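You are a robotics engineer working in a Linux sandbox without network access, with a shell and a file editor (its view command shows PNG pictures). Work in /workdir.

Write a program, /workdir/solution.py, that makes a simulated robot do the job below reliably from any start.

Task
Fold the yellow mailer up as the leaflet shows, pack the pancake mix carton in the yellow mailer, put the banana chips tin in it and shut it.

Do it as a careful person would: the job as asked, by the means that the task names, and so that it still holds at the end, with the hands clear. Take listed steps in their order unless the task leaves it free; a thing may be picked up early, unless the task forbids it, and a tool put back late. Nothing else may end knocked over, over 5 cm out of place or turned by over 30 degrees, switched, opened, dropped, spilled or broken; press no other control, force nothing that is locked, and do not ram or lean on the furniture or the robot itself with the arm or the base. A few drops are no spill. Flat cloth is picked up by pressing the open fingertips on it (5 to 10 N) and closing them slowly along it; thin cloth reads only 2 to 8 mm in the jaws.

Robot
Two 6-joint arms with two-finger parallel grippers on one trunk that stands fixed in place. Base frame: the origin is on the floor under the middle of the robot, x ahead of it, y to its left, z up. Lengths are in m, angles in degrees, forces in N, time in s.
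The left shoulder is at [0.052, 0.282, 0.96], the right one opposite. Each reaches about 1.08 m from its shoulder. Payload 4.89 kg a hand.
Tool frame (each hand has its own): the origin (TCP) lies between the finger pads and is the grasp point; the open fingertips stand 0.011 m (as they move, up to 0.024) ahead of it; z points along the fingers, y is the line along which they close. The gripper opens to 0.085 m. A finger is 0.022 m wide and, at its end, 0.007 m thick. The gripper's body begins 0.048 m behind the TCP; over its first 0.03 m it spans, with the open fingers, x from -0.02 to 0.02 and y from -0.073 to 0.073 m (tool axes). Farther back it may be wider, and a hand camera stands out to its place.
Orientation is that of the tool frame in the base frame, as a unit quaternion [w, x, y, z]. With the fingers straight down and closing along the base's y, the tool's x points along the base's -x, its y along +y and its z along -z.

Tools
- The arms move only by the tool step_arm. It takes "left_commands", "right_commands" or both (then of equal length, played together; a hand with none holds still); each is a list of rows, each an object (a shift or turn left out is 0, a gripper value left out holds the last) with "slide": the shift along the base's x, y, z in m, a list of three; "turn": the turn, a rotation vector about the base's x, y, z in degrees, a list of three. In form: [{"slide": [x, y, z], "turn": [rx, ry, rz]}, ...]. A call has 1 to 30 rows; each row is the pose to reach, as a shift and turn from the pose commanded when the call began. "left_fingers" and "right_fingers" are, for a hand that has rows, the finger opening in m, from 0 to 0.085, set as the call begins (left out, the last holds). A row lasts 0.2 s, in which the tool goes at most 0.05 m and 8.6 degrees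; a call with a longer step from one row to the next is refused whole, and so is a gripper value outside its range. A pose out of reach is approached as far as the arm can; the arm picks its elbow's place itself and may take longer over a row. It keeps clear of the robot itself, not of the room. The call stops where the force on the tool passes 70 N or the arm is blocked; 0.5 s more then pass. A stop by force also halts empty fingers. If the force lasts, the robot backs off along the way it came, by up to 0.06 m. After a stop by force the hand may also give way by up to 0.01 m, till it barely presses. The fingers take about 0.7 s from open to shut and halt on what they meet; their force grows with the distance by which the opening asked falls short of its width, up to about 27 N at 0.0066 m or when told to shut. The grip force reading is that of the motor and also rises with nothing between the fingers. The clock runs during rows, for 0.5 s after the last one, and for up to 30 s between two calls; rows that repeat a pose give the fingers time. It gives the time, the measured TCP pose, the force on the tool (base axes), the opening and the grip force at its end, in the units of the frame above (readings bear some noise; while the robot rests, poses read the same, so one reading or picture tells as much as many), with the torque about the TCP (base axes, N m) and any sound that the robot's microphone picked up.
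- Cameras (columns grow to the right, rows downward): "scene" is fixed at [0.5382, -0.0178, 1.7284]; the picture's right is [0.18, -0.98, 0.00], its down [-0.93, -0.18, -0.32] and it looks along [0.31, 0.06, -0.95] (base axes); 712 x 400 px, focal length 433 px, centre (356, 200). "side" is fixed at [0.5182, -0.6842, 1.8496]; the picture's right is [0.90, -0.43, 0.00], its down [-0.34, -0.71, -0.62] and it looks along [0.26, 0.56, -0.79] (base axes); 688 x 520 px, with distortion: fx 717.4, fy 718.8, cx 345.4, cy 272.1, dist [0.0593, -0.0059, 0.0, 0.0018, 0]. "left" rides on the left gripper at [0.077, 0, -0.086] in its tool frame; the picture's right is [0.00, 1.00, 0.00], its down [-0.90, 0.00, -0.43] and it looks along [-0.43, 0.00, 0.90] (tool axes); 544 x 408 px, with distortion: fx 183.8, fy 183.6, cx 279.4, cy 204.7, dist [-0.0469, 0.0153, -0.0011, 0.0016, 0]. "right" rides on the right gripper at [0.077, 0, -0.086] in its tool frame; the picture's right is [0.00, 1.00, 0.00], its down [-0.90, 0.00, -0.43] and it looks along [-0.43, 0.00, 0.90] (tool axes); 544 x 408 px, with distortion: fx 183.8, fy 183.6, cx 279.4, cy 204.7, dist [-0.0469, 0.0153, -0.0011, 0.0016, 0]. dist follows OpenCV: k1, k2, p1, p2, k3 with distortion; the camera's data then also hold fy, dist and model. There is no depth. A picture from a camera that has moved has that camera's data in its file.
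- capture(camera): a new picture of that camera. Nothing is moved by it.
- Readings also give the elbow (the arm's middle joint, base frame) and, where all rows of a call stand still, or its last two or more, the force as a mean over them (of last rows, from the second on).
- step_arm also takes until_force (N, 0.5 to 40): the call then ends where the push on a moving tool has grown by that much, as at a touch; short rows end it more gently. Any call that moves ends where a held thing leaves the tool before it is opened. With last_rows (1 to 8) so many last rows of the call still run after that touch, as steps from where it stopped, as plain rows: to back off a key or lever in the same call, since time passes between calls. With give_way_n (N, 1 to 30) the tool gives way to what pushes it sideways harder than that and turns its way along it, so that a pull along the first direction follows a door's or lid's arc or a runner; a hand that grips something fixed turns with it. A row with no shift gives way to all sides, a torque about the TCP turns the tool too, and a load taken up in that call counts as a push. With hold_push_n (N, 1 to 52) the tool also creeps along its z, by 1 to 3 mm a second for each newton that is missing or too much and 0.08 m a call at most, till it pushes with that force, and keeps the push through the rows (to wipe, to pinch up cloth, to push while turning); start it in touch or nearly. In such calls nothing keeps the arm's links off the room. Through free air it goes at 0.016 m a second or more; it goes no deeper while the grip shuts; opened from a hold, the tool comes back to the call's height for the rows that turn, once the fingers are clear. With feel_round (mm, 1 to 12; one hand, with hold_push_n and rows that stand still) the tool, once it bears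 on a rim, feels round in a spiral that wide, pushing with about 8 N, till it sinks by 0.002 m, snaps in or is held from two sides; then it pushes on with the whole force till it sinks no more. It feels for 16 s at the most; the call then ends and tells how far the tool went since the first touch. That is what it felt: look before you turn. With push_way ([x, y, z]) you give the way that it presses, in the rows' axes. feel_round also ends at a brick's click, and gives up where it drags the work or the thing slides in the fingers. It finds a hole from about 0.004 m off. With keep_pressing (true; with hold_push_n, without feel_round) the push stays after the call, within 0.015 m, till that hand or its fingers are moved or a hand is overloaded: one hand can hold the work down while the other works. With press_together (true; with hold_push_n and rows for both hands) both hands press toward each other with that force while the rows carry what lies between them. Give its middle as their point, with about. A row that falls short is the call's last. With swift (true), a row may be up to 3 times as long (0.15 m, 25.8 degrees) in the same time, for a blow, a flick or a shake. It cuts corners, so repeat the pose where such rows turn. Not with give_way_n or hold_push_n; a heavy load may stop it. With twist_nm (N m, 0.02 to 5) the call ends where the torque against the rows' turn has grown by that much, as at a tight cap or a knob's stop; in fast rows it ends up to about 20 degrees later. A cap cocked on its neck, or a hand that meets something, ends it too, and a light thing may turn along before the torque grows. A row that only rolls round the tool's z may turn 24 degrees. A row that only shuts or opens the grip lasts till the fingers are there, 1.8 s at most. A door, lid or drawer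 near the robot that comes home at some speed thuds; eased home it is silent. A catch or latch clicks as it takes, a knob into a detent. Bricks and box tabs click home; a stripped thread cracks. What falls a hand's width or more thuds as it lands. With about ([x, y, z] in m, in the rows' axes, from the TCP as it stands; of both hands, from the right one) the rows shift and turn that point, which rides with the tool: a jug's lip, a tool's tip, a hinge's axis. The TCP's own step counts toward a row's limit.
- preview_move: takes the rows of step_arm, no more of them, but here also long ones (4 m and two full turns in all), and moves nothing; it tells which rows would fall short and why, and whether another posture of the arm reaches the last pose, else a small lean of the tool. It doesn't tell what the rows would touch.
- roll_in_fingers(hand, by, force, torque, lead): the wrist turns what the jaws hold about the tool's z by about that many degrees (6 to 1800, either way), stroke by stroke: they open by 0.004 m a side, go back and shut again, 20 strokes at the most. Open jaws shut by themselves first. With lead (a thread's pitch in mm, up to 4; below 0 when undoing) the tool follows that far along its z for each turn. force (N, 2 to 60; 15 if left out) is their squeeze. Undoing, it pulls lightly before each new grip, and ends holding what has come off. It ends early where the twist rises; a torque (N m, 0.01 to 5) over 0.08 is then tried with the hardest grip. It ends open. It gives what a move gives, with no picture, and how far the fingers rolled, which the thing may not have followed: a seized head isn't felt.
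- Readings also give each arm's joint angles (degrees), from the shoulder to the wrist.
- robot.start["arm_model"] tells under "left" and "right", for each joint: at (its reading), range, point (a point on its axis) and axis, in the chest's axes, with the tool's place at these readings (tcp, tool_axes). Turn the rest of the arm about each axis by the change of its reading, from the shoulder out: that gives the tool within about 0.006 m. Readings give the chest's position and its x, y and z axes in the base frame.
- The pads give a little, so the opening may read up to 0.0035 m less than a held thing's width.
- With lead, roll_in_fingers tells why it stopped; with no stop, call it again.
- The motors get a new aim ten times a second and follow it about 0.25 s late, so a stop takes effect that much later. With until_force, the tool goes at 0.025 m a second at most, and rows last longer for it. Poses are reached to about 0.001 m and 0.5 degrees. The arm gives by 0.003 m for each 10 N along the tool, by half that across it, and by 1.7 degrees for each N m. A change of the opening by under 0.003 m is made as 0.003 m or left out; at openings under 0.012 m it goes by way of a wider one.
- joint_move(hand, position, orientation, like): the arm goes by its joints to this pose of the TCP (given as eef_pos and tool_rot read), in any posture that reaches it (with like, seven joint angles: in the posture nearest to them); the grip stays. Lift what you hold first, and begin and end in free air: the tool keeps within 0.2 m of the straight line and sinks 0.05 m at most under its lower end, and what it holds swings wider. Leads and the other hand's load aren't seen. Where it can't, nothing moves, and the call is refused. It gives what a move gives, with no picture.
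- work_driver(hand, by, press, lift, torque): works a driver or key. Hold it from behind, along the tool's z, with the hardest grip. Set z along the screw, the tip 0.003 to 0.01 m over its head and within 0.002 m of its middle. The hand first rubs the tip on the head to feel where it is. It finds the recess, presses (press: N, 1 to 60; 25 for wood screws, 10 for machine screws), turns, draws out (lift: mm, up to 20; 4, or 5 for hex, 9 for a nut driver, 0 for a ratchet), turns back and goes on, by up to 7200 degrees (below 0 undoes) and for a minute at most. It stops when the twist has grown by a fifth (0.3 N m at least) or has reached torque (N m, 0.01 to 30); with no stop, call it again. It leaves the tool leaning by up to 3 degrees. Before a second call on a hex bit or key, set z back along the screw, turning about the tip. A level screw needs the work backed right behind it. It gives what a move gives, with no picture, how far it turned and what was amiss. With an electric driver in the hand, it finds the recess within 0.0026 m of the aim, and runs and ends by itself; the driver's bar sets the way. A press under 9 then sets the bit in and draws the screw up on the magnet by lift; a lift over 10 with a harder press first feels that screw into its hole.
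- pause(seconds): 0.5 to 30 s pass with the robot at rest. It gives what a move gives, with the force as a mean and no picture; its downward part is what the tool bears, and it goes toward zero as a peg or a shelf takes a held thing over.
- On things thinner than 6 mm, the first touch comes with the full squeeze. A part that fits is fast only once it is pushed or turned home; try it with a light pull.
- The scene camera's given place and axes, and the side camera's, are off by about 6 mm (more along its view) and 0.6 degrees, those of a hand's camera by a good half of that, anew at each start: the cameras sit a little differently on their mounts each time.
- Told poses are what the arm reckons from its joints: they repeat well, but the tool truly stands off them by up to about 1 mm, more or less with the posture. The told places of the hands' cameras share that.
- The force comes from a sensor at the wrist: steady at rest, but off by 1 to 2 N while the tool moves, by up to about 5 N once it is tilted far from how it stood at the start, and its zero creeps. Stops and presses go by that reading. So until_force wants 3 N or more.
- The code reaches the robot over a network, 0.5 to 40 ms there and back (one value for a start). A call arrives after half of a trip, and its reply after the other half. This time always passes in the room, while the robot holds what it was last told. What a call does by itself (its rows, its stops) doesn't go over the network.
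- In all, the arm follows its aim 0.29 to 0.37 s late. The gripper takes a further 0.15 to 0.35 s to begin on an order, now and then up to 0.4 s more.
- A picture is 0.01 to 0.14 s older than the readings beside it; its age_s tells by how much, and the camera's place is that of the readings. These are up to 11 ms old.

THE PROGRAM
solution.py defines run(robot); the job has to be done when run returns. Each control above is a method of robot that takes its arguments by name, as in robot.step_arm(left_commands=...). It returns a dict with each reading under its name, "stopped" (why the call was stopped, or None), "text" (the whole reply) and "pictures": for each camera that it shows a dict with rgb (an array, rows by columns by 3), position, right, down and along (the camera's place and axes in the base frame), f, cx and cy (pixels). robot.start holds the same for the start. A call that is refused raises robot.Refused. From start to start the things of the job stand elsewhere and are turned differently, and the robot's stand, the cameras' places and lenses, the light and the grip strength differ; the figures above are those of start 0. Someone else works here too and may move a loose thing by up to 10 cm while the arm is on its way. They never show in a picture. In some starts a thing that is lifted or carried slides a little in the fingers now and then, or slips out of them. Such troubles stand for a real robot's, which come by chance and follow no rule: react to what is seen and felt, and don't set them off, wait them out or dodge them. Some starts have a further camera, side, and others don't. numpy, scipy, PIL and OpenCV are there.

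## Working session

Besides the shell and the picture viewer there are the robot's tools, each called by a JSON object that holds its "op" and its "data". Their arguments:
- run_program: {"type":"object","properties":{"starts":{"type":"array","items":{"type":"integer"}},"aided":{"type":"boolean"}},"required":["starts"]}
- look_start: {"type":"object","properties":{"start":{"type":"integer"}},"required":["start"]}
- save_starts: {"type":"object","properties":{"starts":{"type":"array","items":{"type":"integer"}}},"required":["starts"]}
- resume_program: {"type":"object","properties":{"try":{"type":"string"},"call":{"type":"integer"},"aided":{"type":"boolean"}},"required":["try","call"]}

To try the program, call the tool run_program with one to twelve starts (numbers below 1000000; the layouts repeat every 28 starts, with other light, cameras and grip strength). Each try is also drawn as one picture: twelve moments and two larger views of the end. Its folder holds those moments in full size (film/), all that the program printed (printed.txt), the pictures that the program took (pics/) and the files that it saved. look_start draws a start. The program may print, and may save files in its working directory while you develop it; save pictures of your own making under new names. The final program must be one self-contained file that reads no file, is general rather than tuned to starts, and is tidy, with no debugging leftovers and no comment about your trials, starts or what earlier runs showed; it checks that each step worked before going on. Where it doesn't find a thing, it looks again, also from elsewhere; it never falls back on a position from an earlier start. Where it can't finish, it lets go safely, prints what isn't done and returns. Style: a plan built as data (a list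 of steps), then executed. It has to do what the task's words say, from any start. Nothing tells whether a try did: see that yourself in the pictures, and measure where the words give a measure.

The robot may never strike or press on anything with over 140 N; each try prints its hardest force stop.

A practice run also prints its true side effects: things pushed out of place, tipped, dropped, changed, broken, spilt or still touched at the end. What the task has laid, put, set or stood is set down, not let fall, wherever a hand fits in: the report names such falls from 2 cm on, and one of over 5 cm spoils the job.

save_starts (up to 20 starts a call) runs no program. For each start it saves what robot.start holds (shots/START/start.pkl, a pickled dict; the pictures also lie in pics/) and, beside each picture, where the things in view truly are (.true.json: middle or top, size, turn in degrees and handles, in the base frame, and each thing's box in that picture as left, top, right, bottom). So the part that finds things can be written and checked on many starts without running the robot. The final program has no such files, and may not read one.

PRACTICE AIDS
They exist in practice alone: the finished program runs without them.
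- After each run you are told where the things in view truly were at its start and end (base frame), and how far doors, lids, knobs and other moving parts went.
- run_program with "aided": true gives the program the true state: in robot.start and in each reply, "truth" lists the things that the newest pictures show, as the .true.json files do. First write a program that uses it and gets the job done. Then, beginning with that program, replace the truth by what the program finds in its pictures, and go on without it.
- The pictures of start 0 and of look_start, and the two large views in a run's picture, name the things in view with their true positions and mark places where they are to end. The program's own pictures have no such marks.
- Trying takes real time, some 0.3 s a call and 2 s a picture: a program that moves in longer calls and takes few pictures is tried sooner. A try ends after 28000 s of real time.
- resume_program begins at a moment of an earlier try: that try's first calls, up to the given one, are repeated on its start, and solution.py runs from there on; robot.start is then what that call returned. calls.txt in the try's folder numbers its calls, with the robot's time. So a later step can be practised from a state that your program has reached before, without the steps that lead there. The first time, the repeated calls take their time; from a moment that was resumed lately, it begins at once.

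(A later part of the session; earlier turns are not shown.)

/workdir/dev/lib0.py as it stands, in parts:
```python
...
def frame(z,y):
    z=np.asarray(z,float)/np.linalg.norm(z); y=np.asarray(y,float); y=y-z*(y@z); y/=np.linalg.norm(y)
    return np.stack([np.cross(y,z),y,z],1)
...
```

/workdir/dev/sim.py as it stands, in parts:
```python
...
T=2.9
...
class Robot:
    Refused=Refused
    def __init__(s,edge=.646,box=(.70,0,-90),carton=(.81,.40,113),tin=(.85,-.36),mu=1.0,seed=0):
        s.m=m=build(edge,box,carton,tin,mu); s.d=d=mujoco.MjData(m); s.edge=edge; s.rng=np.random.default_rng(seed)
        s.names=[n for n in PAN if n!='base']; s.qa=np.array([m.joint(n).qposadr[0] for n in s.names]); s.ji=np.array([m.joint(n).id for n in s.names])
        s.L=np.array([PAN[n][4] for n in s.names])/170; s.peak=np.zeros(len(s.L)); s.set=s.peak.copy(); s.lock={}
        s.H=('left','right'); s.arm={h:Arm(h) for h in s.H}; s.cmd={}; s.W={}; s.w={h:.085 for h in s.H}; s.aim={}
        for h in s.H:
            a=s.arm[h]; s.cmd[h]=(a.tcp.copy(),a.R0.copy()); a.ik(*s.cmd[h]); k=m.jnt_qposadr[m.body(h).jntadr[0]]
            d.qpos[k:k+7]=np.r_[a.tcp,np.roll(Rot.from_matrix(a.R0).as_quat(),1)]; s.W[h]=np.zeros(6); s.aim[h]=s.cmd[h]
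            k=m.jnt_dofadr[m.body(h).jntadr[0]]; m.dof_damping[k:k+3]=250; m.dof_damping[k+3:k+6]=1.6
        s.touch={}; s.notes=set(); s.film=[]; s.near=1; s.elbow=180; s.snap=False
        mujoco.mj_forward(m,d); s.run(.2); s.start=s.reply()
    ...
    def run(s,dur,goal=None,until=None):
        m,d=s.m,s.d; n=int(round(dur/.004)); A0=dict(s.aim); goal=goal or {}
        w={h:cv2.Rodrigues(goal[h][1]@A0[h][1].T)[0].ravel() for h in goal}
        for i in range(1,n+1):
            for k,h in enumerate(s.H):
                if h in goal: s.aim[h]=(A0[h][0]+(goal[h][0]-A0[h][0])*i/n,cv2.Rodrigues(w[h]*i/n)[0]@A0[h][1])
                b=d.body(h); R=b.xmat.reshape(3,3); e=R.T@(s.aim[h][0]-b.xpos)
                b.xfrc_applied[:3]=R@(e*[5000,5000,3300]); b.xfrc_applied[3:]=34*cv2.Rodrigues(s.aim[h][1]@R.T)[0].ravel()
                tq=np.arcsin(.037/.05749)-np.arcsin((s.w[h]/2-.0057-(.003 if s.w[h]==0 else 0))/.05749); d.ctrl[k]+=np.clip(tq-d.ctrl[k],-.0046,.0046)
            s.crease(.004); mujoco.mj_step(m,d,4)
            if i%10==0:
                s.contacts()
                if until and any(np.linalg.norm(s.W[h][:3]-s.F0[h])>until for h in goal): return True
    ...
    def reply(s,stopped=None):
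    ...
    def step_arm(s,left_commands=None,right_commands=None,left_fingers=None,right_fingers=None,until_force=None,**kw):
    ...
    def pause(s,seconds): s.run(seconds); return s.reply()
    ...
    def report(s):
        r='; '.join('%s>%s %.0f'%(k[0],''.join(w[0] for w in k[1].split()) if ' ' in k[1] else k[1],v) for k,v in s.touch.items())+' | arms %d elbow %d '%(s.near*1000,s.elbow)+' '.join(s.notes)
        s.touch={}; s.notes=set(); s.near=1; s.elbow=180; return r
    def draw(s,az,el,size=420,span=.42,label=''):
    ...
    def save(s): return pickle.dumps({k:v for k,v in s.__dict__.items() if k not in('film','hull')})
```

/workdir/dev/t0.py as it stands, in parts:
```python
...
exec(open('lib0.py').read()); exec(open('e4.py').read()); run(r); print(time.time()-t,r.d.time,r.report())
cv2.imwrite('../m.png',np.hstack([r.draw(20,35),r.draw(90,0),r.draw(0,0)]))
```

View /workdir/m.png

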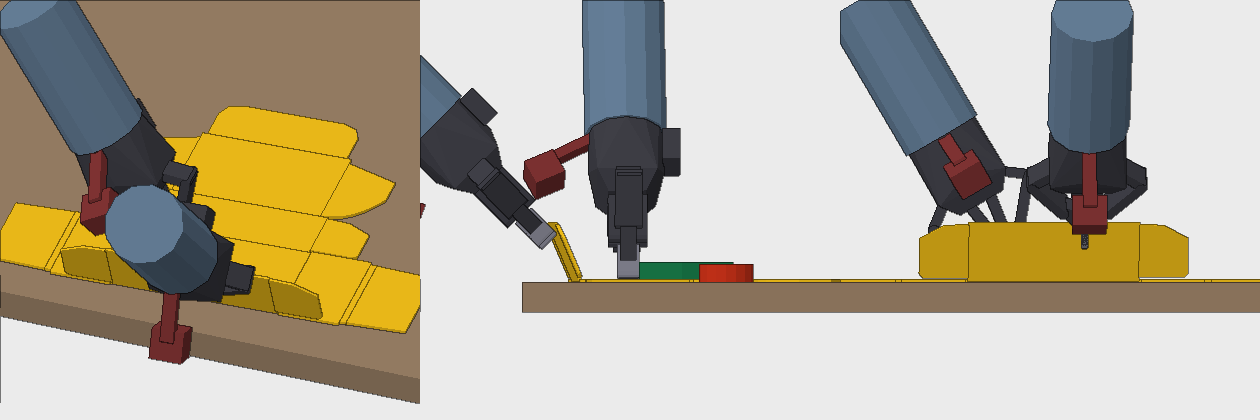

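```bash
cd /workdir; ls; ls dev runs; cat dev/lib0.py; cat dev/e6.py
```

```text
dev
geo.py
l.png
l2.png
m.png
mont.py
pics
runs
shots
show.py
solution.py
start0
dev:
e1.py
e2.py
e3.py
e4.py
e5.py
e6.py
edge.py
lib0.py
log.txt
sim.py
t0.py
viz.py

runs:
003_start20
004_start20
005_start20
006_start20
007_start20
008_start20
009_start20
009_start29
import numpy as np, cv2, json, time, pickle
from scipy.spatial.transform import Rotation as Rot
np.set_printoptions(precision=4, suppress=True, linewidth=200)
_LOG=open('log.txt','w')
def log(*a): print(*a,file=_LOG,flush=True)
DOWN=np.diag([-1.,1,-1])
def rv(axis,deg): return Rot.from_rotvec(np.radians(deg)*np.asarray(axis,float)/np.linalg.norm(axis)).as_matrix()
def qR(q): return Rot.from_quat([q[1],q[2],q[3],q[0]]).as_matrix()
X,Y,Z=np.eye(3)
class Rig:
    def __init__(s,robot):
        s.r=robot; s.last=robot.start; s.cmd={}; s.T={}
        for h in('left','right'): s.cmd[h]=s.meas(h)
        s.note(robot.start)
    def note(s,o):
        t=o.get('truth')
        if t:
            for x in (t['things'] if isinstance(t,dict) else t): s.T[x['name'].replace('yellow mailer ','')]=x
    def meas(s,h): return np.array(s.last[h+'_eef_pos']),qR(s.last[h+'_tool_rot'])
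    def rows(s,h,path,step,astep):
        p,R=s.cmd[h]; out=[]
        for q,Q in path:
            w=Rot.from_matrix(Q@R.T).as_rotvec()
            n=max(1,int(np.ceil(max(np.linalg.norm(q-p)/step,np.degrees(np.linalg.norm(w))/astep)-1e-6)))
            for i in range(1,n+1): out.append((p+(q-p)*i/n,Rot.from_rotvec(w*i/n).as_matrix()@R))
            p,R=q,Q
        return out
    def go(s,left=None,right=None,lf=None,rf=None,step=0.04,astep=8,say=None,**kw):
        P={}
        for h,pa,f in(('left',left,lf),('right',right,rf)):
            if pa is None and f is not None: pa=[s.cmd[h]]*3
            if pa is not None:
                if isinstance(pa,tuple): pa=[pa]
                P[h]=s.rows(h,pa,step,astep)
        n=max(len(v) for v in P.values())
        for h in P: P[h]+= [P[h][-1]]*(n-len(P[h]))
        for k in range(0,n,30):
            a=dict(kw)
            for h,f in(('left',lf),('right',rf)):
                if h in P:
                    p,R=s.cmd[h]
                    a[h+'_commands']=[{'slide':(q-p).tolist(),'turn':Rot.from_matrix(Q@R.T).as_rotvec(degrees=True).tolist()} for q,Q in P[h][k:k+30]]
                    if f is not None and k==0: a[h+'_fingers']=f
            o=s.last=s.r.step_arm(**a); s.note(o)
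            if 'sound' in o or 'click' in o['text']: log('SOUND',[l for l in o['text'].split('\n') if 'sound' in l or 'click' in l])
            for h in P: s.cmd[h]=P[h][k:k+30][-1]
            if o['stopped']:
                log('STOPPED',o['stopped'][:90])
                for h in P: s.cmd[h]=s.meas(h)
                break
        for h in P:
            e=s.meas(h)[0]-s.cmd[h][0]
            if np.linalg.norm(e)>0.025: log('SHORT',h); s.cmd[h]=s.meas(h)
            log(say or '',h,'t',o['time_s'],'err',np.round(e*1000,1),'F',o.get(h+'_mean force',o[h+'_wrist_force']),'w',o[h+'_gripper_width'])
        return o
    def cap(s,c):
        o=s.r.capture(camera=c); s.note(o); return o
    def angles(s): return {k:v['now'] for k,v in s.T.items() if 'now' in v}
def tiplen(w): return 0.011+np.sqrt(0.0575**2-(w/2-0.0057)**2)-0.044
def frame(z,y):
    z=np.asarray(z,float)/np.linalg.norm(z); y=np.asarray(y,float); y=y-z*(y@z); y/=np.linalg.norm(y)
    return np.stack([np.cross(y,z),y,z],1)
def S(a): return np.sin(np.radians(a))
def C(a): return np.cos(np.radians(a))
class Box:
    def __init__(s,g): s.g=g; s.upd()
    def upd(s):
        m=s.g.T['yellow mailer']; s.c=np.array(m['centre']); s.c[2]=0.74; s.B=rv(Z,m['yaw'])
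    def P(s,p,R,off=(0,0,0),w=0):
        "tool point off (mm, from the middle of the tips) at box place p (mm)"
        R=s.B@R; return (s.c+s.B@np.array(p)/1000-R@(np.array(off)/1000+[0,0,tiplen(w)]),R)
    def ang(s,tag=''):
        g=s.g; m=g.T['yellow mailer']; F=lambda h: np.round(s.B.T@np.array(g.last.get(h+'_mean force',g.last[h+'_wrist_force'])),1)
        log('  ANG',tag,{''.join(w[0] for w in n.split()) if ' ' in n else n:a for n,a in g.angles().items() if abs(a)>0.5},np.round(s.B.T@(m['centre']-s.c)*1000),m['yaw'],m['tilt'],'FL',F('left'),'FR',F('right'))
def run(robot):
    g=Rig(robot); t0=time.time(); b=Box(g); P=b.P
    RL=frame([S(35),0,-C(35)],[-1,0,0])
    e=45; R=frame([0,C(e),-S(e)],[-1,0,0]); sx=-1
    def arc(th,d=13,R=R):
        n=np.array([0,-S(th),-C(th)]); a=np.array([0,-C(th),S(th)]); h=np.array([30,-54,1.4])
        if th<e: return P(h+a*62.5+n*1.4,R,(11*sx,0,-d-(e-th)/9))
        return P(h+a*(62.5-d)+n*1.4,R,(11*sx,0,0))
    g.go(left=P((-25,20,60),RL),right=[P((30,-160,60),R),P((30,-135,-25),R),arc(-6)],lf=0,rf=0)
    g.go(left=P((-25,20,12),RL)); g.go(left=P((-25,20,-3),RL),step=0.004); b.ang('hold')
    up=[arc(t) for t in range(0,131,10)]
    for hold in(0,3,7,15,30,30):
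        g.go(right=up,step=0.015 if hold else 0.012); b.ang('up t=%s'%g.last['time_s'])
        if hold: o=robot.pause(seconds=hold); g.note(o); g.last=o; b.ang('held t=%s'%o['time_s'])
        up=[arc(t) for t in range(50,131,20)]
        g.go(right=up[::-1],step=0.03); b.ang('off t=%s'%g.last['time_s'])
    o=robot.pause(seconds=15); g.note(o); b.ang()
    log('ANG',time.time()-t0)
```

```bash
cd /workdir; ls shots/20 shots/20/pics; cat dev/viz.py; cat mont.py; cat dev/e4.py; python -c "
import json;print(json.dumps(json.load(open('shots/20/pics/000_scene.true.json')))[:3500])"
```

```text
shots/20:
pics
start.pkl

shots/20/pics:
000_left.json
000_left.png
000_left.true.json
000_right.json
000_right.png
000_right.true.json
000_scene.json
000_scene.png
000_scene.true.json
000_side.json
000_side.png
000_side.true.json
import numpy as np,cv2,json
def loadpic(f):
    c=json.load(open(f[:-4]+'.json')); c['rgb']=cv2.imread(f)[:,:,::-1].copy(); return c
def project(c,P):
    P=np.asarray(P,float)-c['position']
    z=P@c['along']; x=P@c['right']/z; y=P@c['down']/z
    if 'dist' in c:
        k1,k2,p1,p2,k3=c['dist']; r=x*x+y*y; k=1+k1*r+k2*r*r+k3*r**3
        x,y=x*k+2*p1*x*y+p2*(r+2*x*x),y*k+p1*(r+2*y*y)+2*p2*x*y
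    return np.stack([c['f']*x+c['cx'],c.get('fy',c['f'])*y+c['cy']],-1)
def rect(c,org,yaw,ur,vr,res,z,grid=True):
    a=np.radians(yaw); U,V=np.meshgrid(np.arange(ur[0],ur[1],res),np.arange(vr[1],vr[0],-res))
    P=np.stack([org[0]+U*np.cos(a)-V*np.sin(a),org[1]+U*np.sin(a)+V*np.cos(a),U*0+z],-1)
    m=project(c,P).astype(np.float32)
    im=cv2.remap(c['rgb'][:,:,::-1].copy(),m[...,0],m[...,1],cv2.INTER_CUBIC)
    if grid:
        o=im.copy()
        for u in np.arange(np.ceil(ur[0]/.02)*.02,ur[1],.02):
            x=int(round((u-ur[0])/res)); cv2.line(o,(x,0),(x,9999),(255,0,0),1); cv2.putText(im,'%d'%round(u*1000),(x+1,12),0,.4,(255,255,255))
        for v in np.arange(np.ceil(vr[0]/.02)*.02,vr[1],.02):
            y=int(round((vr[1]-v)/res)); cv2.line(o,(0,y),(9999,y),(255,0,0),1); cv2.putText(im,'%d'%round(v*1000),(1,y-1),0,.4,(255,255,255))
        im=cv2.addWeighted(im,.7,o,.3,0)
    return im
import sys,cv2,numpy as np
def mont(files,cols,out,scale=1.0,labels=None):
    ims=[cv2.imread(f) if isinstance(f,str) else f for f in files]
    ims=[cv2.resize(i,None,fx=scale,fy=scale,interpolation=cv2.INTER_AREA if scale<1 else cv2.INTER_CUBIC) for i in ims]
    h=max(i.shape[0] for i in ims); w=max(i.shape[1] for i in ims)
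    rows=-(-len(ims)//cols)
    M=np.zeros((rows*h,cols*w,3),np.uint8)
    for k,i in enumerate(ims):
        r,c=divmod(k,cols); M[r*h:r*h+i.shape[0],c*w:c*w+i.shape[1]]=i
        if labels: cv2.putText(M,str(labels[k]),(c*w+4,r*h+16),0,0.5,(0,0,255),2)
    cv2.imwrite(out,M)
def run(robot):
    g=Rig(robot); t0=time.time(); b=Box(g); P=b.P
    RL=frame([S(30),0,-C(30)],[-1,0,0])
    RA=frame([-S(10),0,-C(10)],[-1,0,0]); RB=frame([0,0,-1],[0,-1,0]); RC=frame([0,0,-1],[-1,0,0])
    g.go(left=P((-25,0,60),RL),right=P((235,0,60),RC),lf=0,rf=0.05)
    g.go(left=P((-25,0,12),RL)); g.go(left=P((-25,0,-3),RL),step=0.004); b.ang('hold')
    for name,R,off,w in(('A',RA,(0,-25,0),0.05),('C',RC,(0,6,0),0),('B',RB,(11*np.sign(-RB[0,0]),0,0),0)):
        g.go(right=P((228,0,20),R,off,w),rf=w)
        z=-0.3+(0.7 if name=='A' else 0)
        g.go(right=[P((226,0,z),R,off,w)]*3,step=0.006); b.ang(name+' down')
        g.go(right=[P((220,0,z),R,off,w)]*3,step=0.002); b.ang(name+' 220')
        g.go(right=[P((218,0,z),R,off,w)]*3,step=0.002); b.ang(name+' 218')
        for dz in(3,8):
            g.go(right=[P((218,0,z+dz),R,off,w)]*3,step=0.002); b.ang(name+' up %d'%dz)
        g.go(right=[P((228,0,8),R,off,w),P((228,0,25),R,off,w)]); b.ang('off')
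    e=35; R=frame([0,C(e),-S(e)],[-1,0,0])
    if R[2,0]<0: R=R@np.diag([-1,-1,1])
    R=R@np.diag([-1,-1,1]); sx=-1
    def arc(th,d):
        n=np.array([0,-S(th),-C(th)]); a=np.array([0,-C(th),S(th)]); h=np.array([30,-54,1.4])
        if th<e: return P(h+a*62.5+n*1.4,R,(11*sx,0,-d))
        return P(h+a*(62.5-d)+n*1.4,R,(11*sx,0,0))
    e=45; R=frame([0,C(e),-S(e)],[-1,0,0]); log(R)
    g.go(right=[P((200,-150,60),RC),P((30,-140,40),R),P((30,-135,-25),R),arc(-6,18)])
    for th in(5,10,20,30,45):
        g.go(right=[arc(th,18-th/9)]*3,step=0.005); b.ang(th)
    for th in(60,75,90):
        g.go(right=[arc(th-7,13)]+[arc(th,13)]*3,step=0.005); b.ang(th)
    for th in(85,80,75,70,60,90,100,110):
        g.go(right=[arc(th,13)]*3,step=0.005); b.ang(th)
    g.go(right=[arc(90,13),arc(70,13)]); b.ang('off'); g.cap('side')
    o=robot.pause(seconds=5); g.note(o); b.ang()
    log('ANG',time.time()-t0)
{"time_s": 0.0, "things": [{"name": "yellow mailer", "centre": [0.753, -0.071, 0.741], "size": [0.176, 0.108, 0.003], "yaw": -88.0, "tilt": 0, "foot_top_z": [0.74, 0.743], "box": [344, 205, 379, 260]}, {"name": "pancake mix carton", "centre": [0.81, 0.355, 0.75], "size": [0.11, 0.055, 0.02], "yaw": 113.0, "tilt": 0, "foot_top_z": [0.74, 0.76], "box": [365, 81, 394, 120]}, {"name": "yellow mailer inside", "top": [0.757, -0.071, 0.743], "size": [0.132, 0.081], "yaw": -88.0}, {"name": "banana chips tin", "centre": [0.873, -0.283, 0.749], "size": [0.054, 0.054, 0.018], "yaw": -109.0, "tilt": 0, "foot_top_z": [0.74, 0.758], "box": [390, 289, 407, 307]}, {"name": "yellow mailer right inner wall", "centre": [0.759, -0.26, 0.741], "handles": [[0.76, -0.283, 0.741]], "moves": "turns", "axis": [-1.0, -0.03, 0.0], "pivot": [0.758, -0.229, 0.741], "now": 0.0, "shut_open": [90.0, 0.0], "box":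 [347, 281, 379, 301]}, {"name": "yellow mailer right front ear", "centre": [0.672, -0.182, 0.741], "handles": [[0.677, -0.2, 0.741]], "moves": "turns", "axis": [-1.0, -0.03, 0.0], "pivot": [0.67, -0.158, 0.741], "now": -0.0, "shut_open": [90.0, 0.0], "box": [327, 259, 345, 275]}, {"name": "yellow mailer right wall top", "centre": [0.758, -0.226, 0.741], "moves": "turns", "axis": [-1.0, -0.03, 0.0], "pivot": [0.758, -0.222, 0.741], "now": 0.0, "shut_open": [90.0, 0.0], "box": [347, 279, 379, 282]}, {"name": "yellow mailer right outer wall", "centre": [0.757, -0.191, 0.741], "moves": "turns", "axis": [-1.0, -0.03, 0.0], "pivot": [0.756, -0.159, 0.741], "now": -0.0, "shut_open": [90.0, 0.0], "box": [345, 259, 380, 280]}, {"name": "yellow mailer front wall", "centre": [0.668, -0.074, 0.741], "moves": "turns", "axis": [-0.03, 1.0, 0.0], "pivot": [0.699, -0.073, 0.741], "now": -0.0, "shut_open": [90.0, 0.0], "box": [324, 207, 346, 260]}, {"name": "yellow mailer right back ear", "centre": [0.841, -0.177, 0.741], "handles": [[0.837, -0.195, 0.741]], "moves": "turns", "axis": [-1.0, -0.03, 0.0], "pivot": [0.842, -0.153, 0.741], "now": 0.0, "shut_open": [90.0, 0.0], "box": [380, 258, 397, 273]}, {"name": "yellow mailer left inner wall", "centre": [0.747, 0.118, 0.741], "handles": [[0.746, 0.141, 0.741]], "moves": "turns", "axis": [1.0, 0.03, 0.0], "pivot": [0.748, 0.087, 0.741], "now": 0.0, "shut_open": [90.0, 0.0], "box": [344, 164, 376, 184]}, {"name": "yellow mailer left front ear", "centre": [0.666, 0.035, 0.741], "handles": [[0.669, 0.053, 0.741]], "moves": "turns", "axis": [1.0, 0.03, 0.0], "pivot": [0.664, 0.011, 0.741], "now": -0.0, "shut_open": [90.0, 0.0], "box": [325, 192, 343, 208]}, {"name": "yellow mailer left wall top", "centre": [0.748, 0.084, 0.741], "moves": "turns",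 "axis": [1.0, 0.03, 0.0], "pivot": [0.748, 0.08, 0.741], "now": 0.0, "shut_open": [90.0, 0.0], "box": [344, 184, 376, 187]}, {"name": "yellow mailer left outer wall", "centre": [0.749, 0.049, 0.741], "moves": "turns", "axis": [1.0, 0.03, 0.0], "pivot": [0.75, 0.017, 0.741], "now": -0.0, "shut_open": [90.0, 0.0], "box": [343, 185, 378, 206]}, {"name": "yellow mailer back wall", "centre": [0.839, -0.068, 0.741], "moves": "turns", "axis": [0.03, -1.0, 0.0], "pivot": [0.807, -0.069, 0.741], "now": -0.0, "shut_open": [90.0, 0.0], "box": [377, 205, 398, 258]}, {"name": "yellow mailer right lid wing", "centre": [0.926, -0.166, 0.741], "handles": [[0.937, -0.188, 0.741]], "moves": "turns", "axis": [-1.0, -0.03, 0.0], "pivot": [0.923, -0.142, 0.741], "now": 0.0, "shut_open": [90.0, 0.0], "box": [399
```

View /workdir/runs/009_start20/film.png

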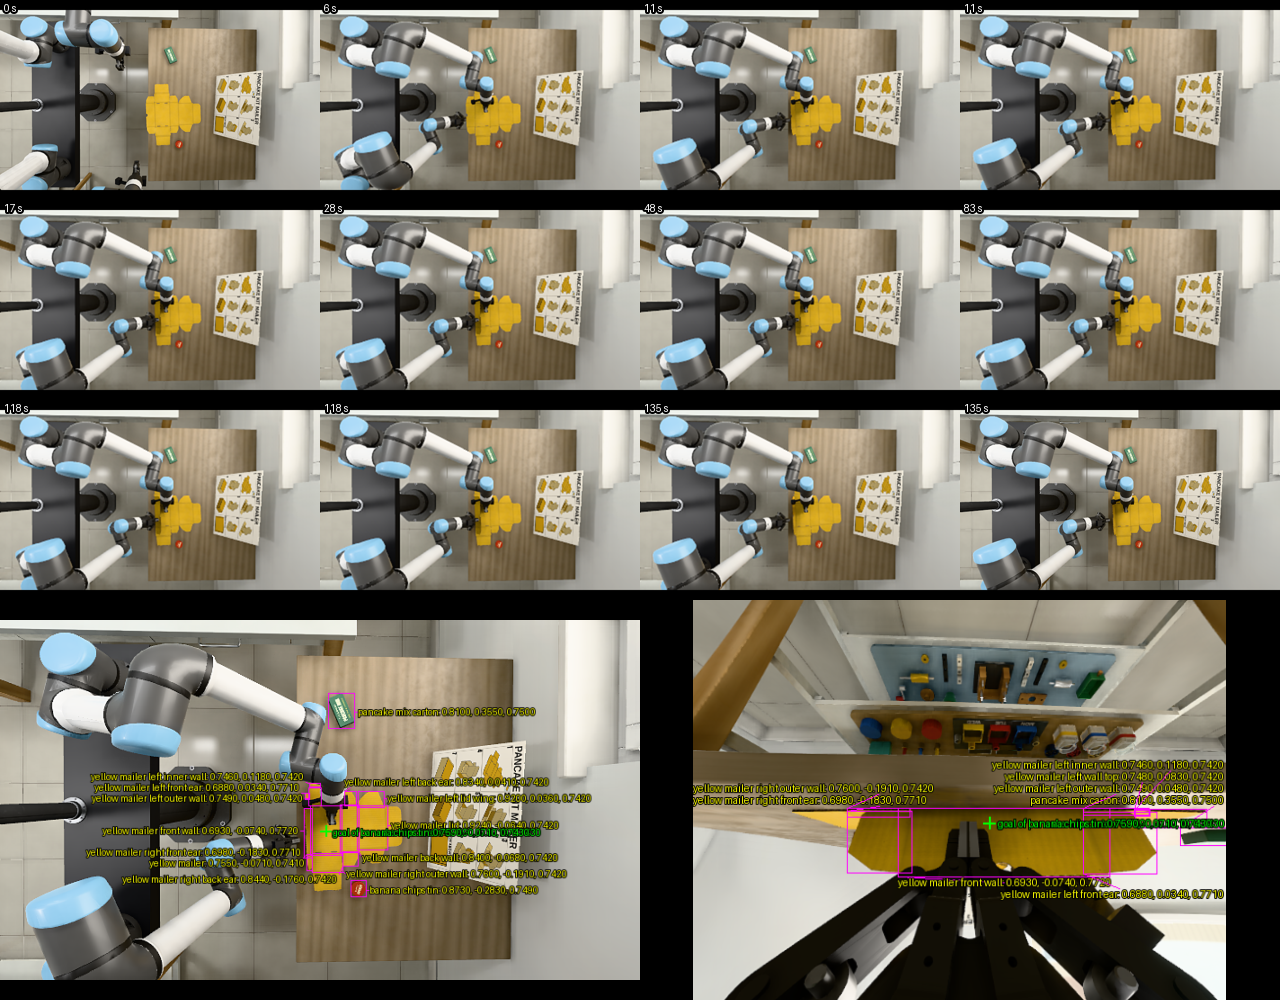

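```bash
cd /workdir/dev; python - <<'E'
s=open('sim.py').read()
s=s.replace("R@(e*[5000,5000,3300])","R@(e*[3000,2200,2200])").replace("m.dof_damping[k:k+3]=250","m.dof_damping[k:k+3]=170")
s=s.replace("        s.W=W\n","        s.W={h:.5*s.W[h]+.5*W[h] for h in s.H}\n")
s=s.replace("edge=.646,box=(.70,0,-90)","edge=.65,box=(.70,0,-90)")
open('sim.py','w').write(s)
E
cat > core.py <<'E'
import numpy as np
import cv2
from scipy.spatial.transform import Rotation

X, Y, Z = np.eye(3)
TABLE = 740.0
CARD = 2.9
HAND = {1: 'right', -1: 'left'}
_LOG = open('log.txt', 'w')
def log(*a): print(*a, file=_LOG, flush=True)
np.set_printoptions(precision=1, suppress=True, linewidth=200)


class Trouble(Exception):
    pass


def sin(deg):
    return np.sin(np.radians(deg))


def cos(deg):
    return np.cos(np.radians(deg))


def unit(v):
    return np.asarray(v, float) / np.linalg.norm(v)


def turn(axis, deg):
    return cv2.Rodrigues(unit(axis) * np.radians(deg))[0]


def turn_between(R0, R1):
    return Rotation.from_matrix(R1 @ R0.T).as_rotvec(degrees=True)


def tool(heading, dip, roll=0):
    """Fingers pointing along a heading (0 ahead, 90 to the right), dip degrees below level.

    With no roll the camera is on the under side; a positive roll brings it round to the fingers' right.
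    """
    level = np.array([[0, -1, 0], [0, 0, 1], [-1, 0, 0]], float)
    return turn(Z, -heading) @ turn(X, -dip) @ level @ turn(Z, -roll)


def tip_length(opening):
    return np.sqrt(57.5 ** 2 - (opening / 2 - 5.7) ** 2) - 33


def tip_extent(R, way, depth=7):
    """How far the last `depth` mm of the shut fingers stand out from the middle of their tips along `way`."""
    x, y, z = R.T @ way
    return max(a * abs(x) + b * abs(y) + c * z for a, b, c in ((9.7, 3.9, 0), (11, 5.4, -2), (11, 6.3, -depth)))


class Arms:
    """Moves both hands; hands are told by side (1 right, -1 left), poses are (place in mm, axes)."""

    def __init__(self, robot):
        self.robot = robot
        self.reply = robot.start
        self.aim = {side: self.pose(side) for side in HAND}
        self.T = {}
        self.note(robot.start)

    def note(self, o):
        t = o.get('truth')
        if t:
            for x in (t['things'] if isinstance(t, dict) else t): self.T[x['name'].replace('yellow mailer ', '')] = x

    def read(self, side, name):
        return np.array(self.reply[f'{HAND[side]}_{name}'])

    def pose(self, side):
        return self.read(side, 'eef_pos') * 1000, Rotation.from_quat(np.roll(self.read(side, 'tool_rot'), -1)).as_matrix()

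    def force(self, side):
        return self.read(side, 'mean force' if f'{HAND[side]}_mean force' in self.reply else 'wrist_force')

    def opening(self, side):
        return float(self.read(side, 'gripper_width')) * 1000

    def rows(self, side, path, step, swing):
        p, R = self.aim[side]
        rows = []
        for q, Q in path:
            w = turn_between(R, Q)
            n = max(1, int(np.ceil(max(np.linalg.norm(q - p) / step, np.linalg.norm(w) / swing) - 1e-6)))
            rows += [(p + (q - p) * i / n, cv2.Rodrigues(np.radians(w) * i / n)[0] @ R) for i in range(1, n + 1)]
            p, R = q, Q
        return rows

    def move(self, paths, fingers=None, step=45, swing=8.4, **options):
        fingers = dict(fingers or {})
        paths = {**{side: [self.aim[side]] * 3 for side in fingers}, **paths}
        rows = {side: self.rows(side, path, step, swing) for side, path in paths.items()}
        count = max(map(len, rows.values()))
        for first in range(0, count, 30):
            call = dict(options)
            for side, own in rows.items():
                p, R = self.aim[side]
                part = [own[min(i, len(own) - 1)] for i in range(first, min(first + 30, count))]
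                call[f'{HAND[side]}_commands'] = [
                    {'slide': ((q - p) / 1000).tolist(), 'turn': turn_between(R, Q).tolist()} for q, Q in part]
                if side in fingers:
                    call[f'{HAND[side]}_fingers'] = fingers.pop(side) / 1000
                self.aim[side] = part[-1]
            self.reply = self.robot.step_arm(**call)
            self.note(self.reply)
            snd = [l for l in self.reply['text'].split('\n') if 'sound' in l or 'click' in l]
            if snd: log('  SOUND', snd)
            if self.reply['stopped']:
                log('  STOPPED', self.reply['stopped'][:100])
                for side in rows:
                    self.aim[side] = self.pose(side)
                return False
            for side in rows:
                if np.linalg.norm(self.pose(side)[0] - self.aim[side][0]) > 25:
                    log('  SHORT', side, self.pose(side)[0] - self.aim[side][0])
                    self.aim[side] = self.pose(side)
                    return False
        return True

    def wait(self, seconds):
        self.reply = self.robot.pause(seconds=seconds)
        self.note(self.reply)

    def shifted(self, side, by):
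        p, R = self.aim[side]
        return p + by, R

    def press(self, side, newtons, free):
        """Lower a hand that is about to touch until it bears down with so many newtons."""
        for _ in range(5):
            missing = newtons - (self.force(side) - free)[2]
            if abs(missing) < 0.15 * newtons:
                return
            self.move({side: [self.shifted(side, -Z * np.clip(missing / 3, -5, 5))] * 2}, step=3)


class Job:
    def __init__(self, robot):
        self.arms = Arms(robot)
        self.locate()

    def locate(self):
        m = self.arms.T['yellow mailer']
        self.origin = np.array([m['centre'][0] * 1000, m['centre'][1] * 1000, TABLE])
        self.axes = turn(Z, m['yaw'])

    def angle(self, name):
        return self.arms.T[name]['now']

    def at(self, place, R, opening=0):
        """The pose with the middle of the fingertips at a place of the mailer's frame."""
        return self.origin + self.axes @ (np.asarray(place, float) - R[:, 2] * tip_length(opening)), self.axes @ R

    def against(self, place, way, R, depth=7):
        """The pose at which the shut fingers, pushing along `way`, meet a face at that place."""
        return self.at(place - way * tip_extent(R, way, depth), R)

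    def show(self, tag=''):
        a = self.arms; m = a.T['yellow mailer']
        log(tag, 't', a.reply['time_s'], {''.join(w[0] for w in n.split()) if ' ' in n else n: round(v['now']) for n, v in a.T.items() if abs(v.get('now', 0)) > 1.5},
            np.round(self.axes.T @ (np.array(m['centre']) * 1000 - self.origin)), m['yaw'], m['tilt'], 'L', self.axes.T @ a.force(-1), 'R', self.axes.T @ a.force(1))
        if hasattr(a.robot, 'report'):
            log('      ', a.robot.report()); a.robot.film.append((tag, [a.robot.draw(az, el, 300, .5, tag) for az, el in a.robot.views]))
E
cat > steps.py <<'E'


HIGH = 290


def steps(start, end, by=10):
    return np.linspace(start, end, int(np.ceil(abs(end - start) / by)) + 1)


def rest_pose(job, side):
    return job.at((side * 260, -110, 230), tool(0, 90))


def hold_down(job, side, place, R, newtons, way_in=()):
    """Press the base onto the table with the shut fingers."""
    arms = job.arms
    spot = np.array([*place, CARD])
    arms.move({side: [*way_in, job.against(spot + 25 * Z, -Z, R), job.against(spot + 8 * Z, -Z, R)]}, {side: 0})
    free = arms.force(side)
    arms.move({side: [job.against(spot - newtons / 4 * Z, -Z, R)]}, step=4)
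    arms.press(side, newtons, free)


def fold_back_wall(job, peak=143):
    arms = job.arms
    holder, pusher = tool(0, 21), tool(75, 38, 90)
    hinge = np.array([-122, 54, CARD / 2])

    def lifting(angle, out=0):
        along, way = np.array([0, cos(angle), sin(angle)]), np.array([0, -sin(angle), cos(angle)])
        return job.against(hinge + 125 * along - way * CARD / 2 - out * X, way, pusher, 14)

    low = np.array([-120, 180, 2.0])
    arms.move({1: [job.at((30, -130, 90), holder), job.against(np.array([30, -104, 12.0]), -Z, holder)],
               -1: [job.at((-190, 160, 120), pusher), job.against(low - 35 * X, -Z, pusher)]}, {1: 0, -1: 0})
    job.show('ready')
    arms.move({1: [job.against(np.array([30, -104, -4.5]), -Z, holder)]}, step=4)
    job.show('seesaw')
    arms.move({-1: [job.against(low, -Z, pusher)]}, step=15)
    job.show('under')
    arms.move({1: [job.against(np.array([30, -104, 12.0]), -Z, holder)]}, step=5)
    hold_down(job, 1, (15, -18), holder, 26)
    job.show('hold')
    for a, b in ((8, 20), (20, 60), (60, 100), (100, peak + 6)):
        arms.move({-1: [lifting(t) for t in steps(a, b)]}, step=12 if b < 50 else 25)
        job.show('up %d' % b)
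    arms.wait(8)
    arms.move({-1: [lifting(t) for t in steps(peak + 6, 70)] + [lifting(70, 50)]}, step=30)
    job.show('off')
    arms.move({1: [arms.shifted(1, 40 * Z), job.at((30, -150, 60), holder)]}, step=30)
    job.show('done')


def fold_front_wall(job, peak=143):
    arms = job.arms
    holder, pusher = tool(80, 50, 90), tool(0, 45)
    hinge = np.array([28, -54, CARD / 2])

    def lifting(angle):
        along, way = np.array([0, -cos(angle), sin(angle)]), np.array([0, sin(angle), cos(angle)])
        if angle < 45:
            return job.at(hinge + 62.5 * along - way * CARD / 2 + pusher @ (11, 0, 13 + (45 - angle) / 9), pusher)
        return job.at(hinge + 49.5 * along - way * CARD / 2 + pusher @ (11, 0, 0), pusher)

    arms.move({-1: [job.at((-220, 60, 130), holder), job.at((-200, 0, 110), holder), job.at((-70, 15, 50), holder)],
               1: [job.at((28, -150, 30), pusher), job.at((28, -135, -25), pusher), lifting(-8)]})
    hold_down(job, -1, (-45, 21), holder, 22)
    job.show('hold')
    for a, b in ((0, 20), (20, 60), (60, 100), (100, peak + 3)):
        arms.move({1: [lifting(t) for t in steps(a, b)]}, step=8 if b < 50 else 12)
        job.show('up %d' % b)
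    arms.wait(8)
    arms.move({1: [lifting(t) for t in steps(peak + 3, 60)]}, step=20)
    job.show('off')
E
cat > t.py <<'E'
import sys,time,pickle,cv2,numpy as np,sim,os
def load(files=('core.py','steps.py')):
    g={}
    for f in files: exec(compile(open(f).read(),f,'exec'),g)
    return g
G=load(); globals().update({k:v for k,v in G.items() if k[0]!='_'})
def begin(name=None,views=((0,5),(90,0)),**kw):
    if name:
        st,js=pickle.load(open('/tmp/st_%s.pkl'%name,'rb')); r=sim.Robot.__new__(sim.Robot); r.__dict__.update(pickle.loads(st)); r.film=[]; r.start=r.reply()
        j=Job(r); j.arms.aim=js.pop('aim'); j.__dict__.update(js)
    else: r=sim.Robot(**kw); j=Job(r)
    r.views=views; return j
def keep(j,name): pickle.dump((j.arms.robot.save(),{**{k:v for k,v in j.__dict__.items() if k!='arms'},'aim':j.arms.aim}),open('/tmp/st_%s.pkl'%name,'wb'))
def film(j,pick=None,cols=5):
    F=j.arms.robot.film; F=[F[i] for i in pick] if pick else F
    ims=[np.vstack(f[1]) for f in F]
    while len(ims)%cols: ims.append(ims[0]*0)
    cv2.imwrite('../m.png',np.vstack([np.hstack(ims[i:i+cols]) for i in range(0,len(ims),cols)]))
    print(open('log.txt').read())
E
cat > t1.py <<'E'
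from t import *
j=begin(edge=.675,box=(.725,0.03,-90),carton=(.81,.36,113),tin=(.85,-.3))
fold_back_wall(j); keep(j,'back'); j.locate(); fold_front_wall(j); keep(j,'front'); film(j,[1,2,4,6,7,9,10,11,14,15])
E
time python t1.py
```

```text
ready t 2.8 {} [0. 0. 2.] -90.0 0 L [0. 0. 0.] R [0. 0. 0.]
        | arms 374 elbow 66 
seesaw t 4.2 {'fw': -2} [-0. -0.  6.] -90.0 5 L [0. 0. 0.] R [0.  0.  0.8]
       R.pad>fw 1 | arms 375 elbow 103 
under t 5.2 {} [ 1. -0.  6.] -90.4 5 L [-0.2  0.1 -0.1] R [-0.  -0.1  0.6]
       R.pad>fw 1; L.pad>llw 0 | arms 353 elbow 65 
hold t 9.4 {'bw': 5, 'lid': 2, 'llw': 6} [ 1. -0.  2.] -90.5 0 L [-0.4  1.2 -0.9] R [ 0.1  1.5 27.8]
       L.pad>llw 2; R.pad>base 29 | arms 288 elbow 91 
up 20 t 10.8 {'bw': 11, 'lid': 4, 'llw': 11} [ 1. -0.  2.] -90.7 0 L [-0.7  1.1 -1.7] R [ 0.3  1.  29.3]
       R.pad>base 31; L.pad>llw 2 | arms 296 elbow 65 
up 60 t 12.2 {'bw': 15, 'llw': 12} [ 1. -0.  2.] -90.8 0 L [0. 0. 0.] R [ 0.5  1.3 26.7]
       R.pad>base 35; L.pad>llw 4 | arms 296 elbow 66 
up 100 t 13.6 {'bw': 14, 'llw': 12} [ 1. -0.  2.] -90.8 0 L [0. 0. 0.] R [ 0.4  0.7 27.2]
       R.pad>base 31 | arms 256 elbow 77 
up 149 t 15.2 {'bw': 14, 'llw': 12} [ 1. -0.  2.] -90.8 0 L [0. 0. 0.] R [ 0.3  0.2 26.1]
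       R.pad>base 31 | arms 195 elbow 95 
off t 25.8 {'bw': 14, 'llw': 13} [ 1. -1.  2.] -90.8 0 L [0. 0. 0.] R [ 0.1 -1.2 26.6]
       R.pad>base 31 | arms 195 elbow 81 
done t 27.6 {'bw': 14, 'llw': 13} [ 1. -1.  2.] -90.8 0 L [0. 0. 0.] R [0. 0. 0.]
       R.pad>base 15 | arms 310 elbow 92 
hold t 33.4 {'bw': 13, 'llw': 13} [0. 0. 2.] -90.8 0 L [-0.9 -0.2 20.1] R [0. 0. 0.]
       L.pad>base 22 | arms 190 elbow 84 
up 20 t 35.0 {'fw': 18, 'bw': 14, 'llw': 13} [-0.  0.  2.] -90.8 0 L [-1.  -0.  23.5] R [-0.2 -1.1 -4.5]
       L.pad>base 25; R.pad>fw 6 | arms 186 elbow 108 
up 60 t 36.4 {'fw': 56, 'bw': 14, 'llw': 13} [0. 1. 2.] -90.5 0 L [-1.5 -0.3 17.8] R [ 2.8 -2.3 -4.5]
       L.pad>base 25; R.pad>fw 5 | arms 171 elbow 107 
up 100 t 37.8 {'fw': 95, 'bw': 14, 'llw': 13} [1. 1. 2.] -90.0 0 L [-0.   1.5 22.1] R [-0.3 -3.8  0.1]
       L.pad>base 23; R.pad>fw 5 | arms 149 elbow 103 
up 146 t 39.4 {'fw': 139, 'bw': 13, 'llw': 13} [1. 2. 2.] -89.9 0 L [ 0.2  1.8 20.3] R [-0.5 -5.9 11.6]
       L.pad>base 24; R.pad>fw 19; L.knuckle>fw 4 | arms 125 elbow 98 
off t 49.8 {'fw': 82, 'bw': 13, 'llw': 13} [1. 3. 2.] -89.2 0 L [-0.2  2.  19.5] R [0. 0. 0.]
       L.pad>base 25; L.knuckle>fw 3; R.pad>fw 13 | arms 125 elbow 98 

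real	0m10.409s
user	0m10.036s
sys	0m0.200s
```

```bash
cd /workdir/dev; python - <<'E'
s=open('steps.py').read()
s=s.replace("tool(0, 21), tool(75, 38, 90)","tool(0, 21), tool(80, 38, 90)").replace("np.array([-122, 54, CARD / 2])","np.array([-60, 54, CARD / 2])").replace("hinge + 125 * along","hinge + 184 * along")
s=s.replace("low = np.array([-120, 180, 2.0])","low = np.array([-60, 238, 2.0])").replace("job.at((-190, 160, 120), pusher), job.against(low - 35 * X, -Z, pusher)","job.at((-150, 200, 120), pusher), job.against(low - 30 * X + 20 * Z, -Z, pusher), job.against(low - 30 * X, -Z, pusher)")
s=s.replace("((8, 20), (20, 60), (60, 100), (100, peak + 6))","((5, 20), (20, 60), (60, 100), (100, peak + 6))")
open('steps.py','w').write(s)
E
time python t1.py
```

```text
ready t 3.0 {} [0. 0. 2.] -90.0 0 L [0. 0. 0.] R [0. 0. 0.]
        | arms 384 elbow 40 
seesaw t 4.4 {'fw': -2} [-0. -0.  6.] -90.0 5 L [0. 0. 0.] R [0.  0.  0.8]
       R.pad>fw 1 | arms 384 elbow 103 
under t 5.2 {'fw': -2} [ 0. -0.  6.] -90.2 5 L [-0.2  0.1  0. ] R [-0.  -0.1  0.7]
       R.pad>fw 1; L.follower>tf 0 | arms 369 elbow 38 
hold t 10.4 {'bw': 4, 'lid': 3} [ 0. -0.  2.] -90.3 0 L [-0.1  0.5 -0.6] R [ 0.1  1.  27.7]
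       R.pad>fw 0; L.follower>tf 0; L.pad>tf 1; R.pad>base 35 | arms 292 elbow 90 
up 20 t 11.8 {'bw': 14, 'lid': 8} [ 1. -0.  2.] -90.6 0 L [-0.9  0.6 -1.4] R [ 0.4  1.  28. ]
       R.pad>base 31; L.pad>tf 3 | arms 299 elbow 38 
up 60 t 14.0 {'bw': 55, 'lid': 8} [2. 0. 2.] -91.7 0 L [-2.5  1.7  0.4] R [ 1.1  1.3 28.3]
       R.pad>base 34; L.pad>tf 5 | arms 308 elbow 42 
up 100 t 16.2 {'bw': 96, 'lid': 6} [2. 0. 2.] -91.8 0 L [-0.2  0.8  1.3] R [ 1.   0.8 27.7]
       R.pad>base 33; L.pad>tf 3 | arms 250 elbow 63 
up 149 t 18.8 {'bw': 141, 'lid': 10} [ 1. -0.  2.] -91.5 0 L [-0.5 -0.4  3.2] R [ 0.6 -0.5 27.7]
       R.pad>base 31; L.pad>tf 3; R.plug>tf 2 | arms 150 elbow 90 
off t 31.0 {'bw': 82} [ 1. -1.  2.] -90.6 0 L [0. 0. 0.] R [-0.2 -1.5 27.4]
       R.pad>base 31; L.pad>tf 4; R.plug>tf 2 | arms 150 elbow 70 
done t 32.8 {'bw': 81} [ 1. -1.  2.] -90.6 0 L [0. 0. 0.] R [0. 0. 0.]
       R.pad>base 16 | arms 307 elbow 92 
hold t 38.8 {'bw': 79} [0. 0. 2.] -90.6 0 L [-1.1  0.1 21.9] R [0. 0. 0.]
       L.pad>base 24 | arms 190 elbow 77 
up 20 t 40.4 {'fw': 18, 'bw': 79} [-0.  0.  2.] -90.6 0 L [-0.9  0.4 19.2] R [-0.2 -0.4 -4.8]
       L.pad>base 26; R.pad>fw 13 | arms 186 elbow 108 
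up 60 t 41.8 {'fw': 57, 'bw': 80} [0. 0. 2.] -90.4 0 L [-0.2  0.7 21.2] R [ 0.  -1.8 -5. ]
       L.pad>base 25; R.pad>fw 5 | arms 171 elbow 107 
up 100 t 43.2 {'fw': 95, 'bw': 79} [1. 1. 2.] -89.9 0 L [-0.   1.3 22. ] R [-0.2 -3.6  0.3]
       L.pad>base 24; R.pad>fw 5 | arms 149 elbow 103 
up 146 t 44.8 {'fw': 139, 'bw': 79} [1. 1. 2.] -89.8 0 L [-0.   1.7 20.6] R [-0.4 -6.1 12. ]
       L.pad>base 23; R.pad>fw 17; L.knuckle>fw 3 | arms 125 elbow 98 
off t 55.2 {'fw': 82, 'bw': 78} [1. 2. 2.] -89.2 0 L [-0.2  2.4 17.5] R [0. 0. 0.]
       L.pad>base 24; L.knuckle>fw 3; R.pad>fw 13 | arms 125 elbow 98 

real	0m10.106s
user	0m10.066s
sys	0m0.124s
```

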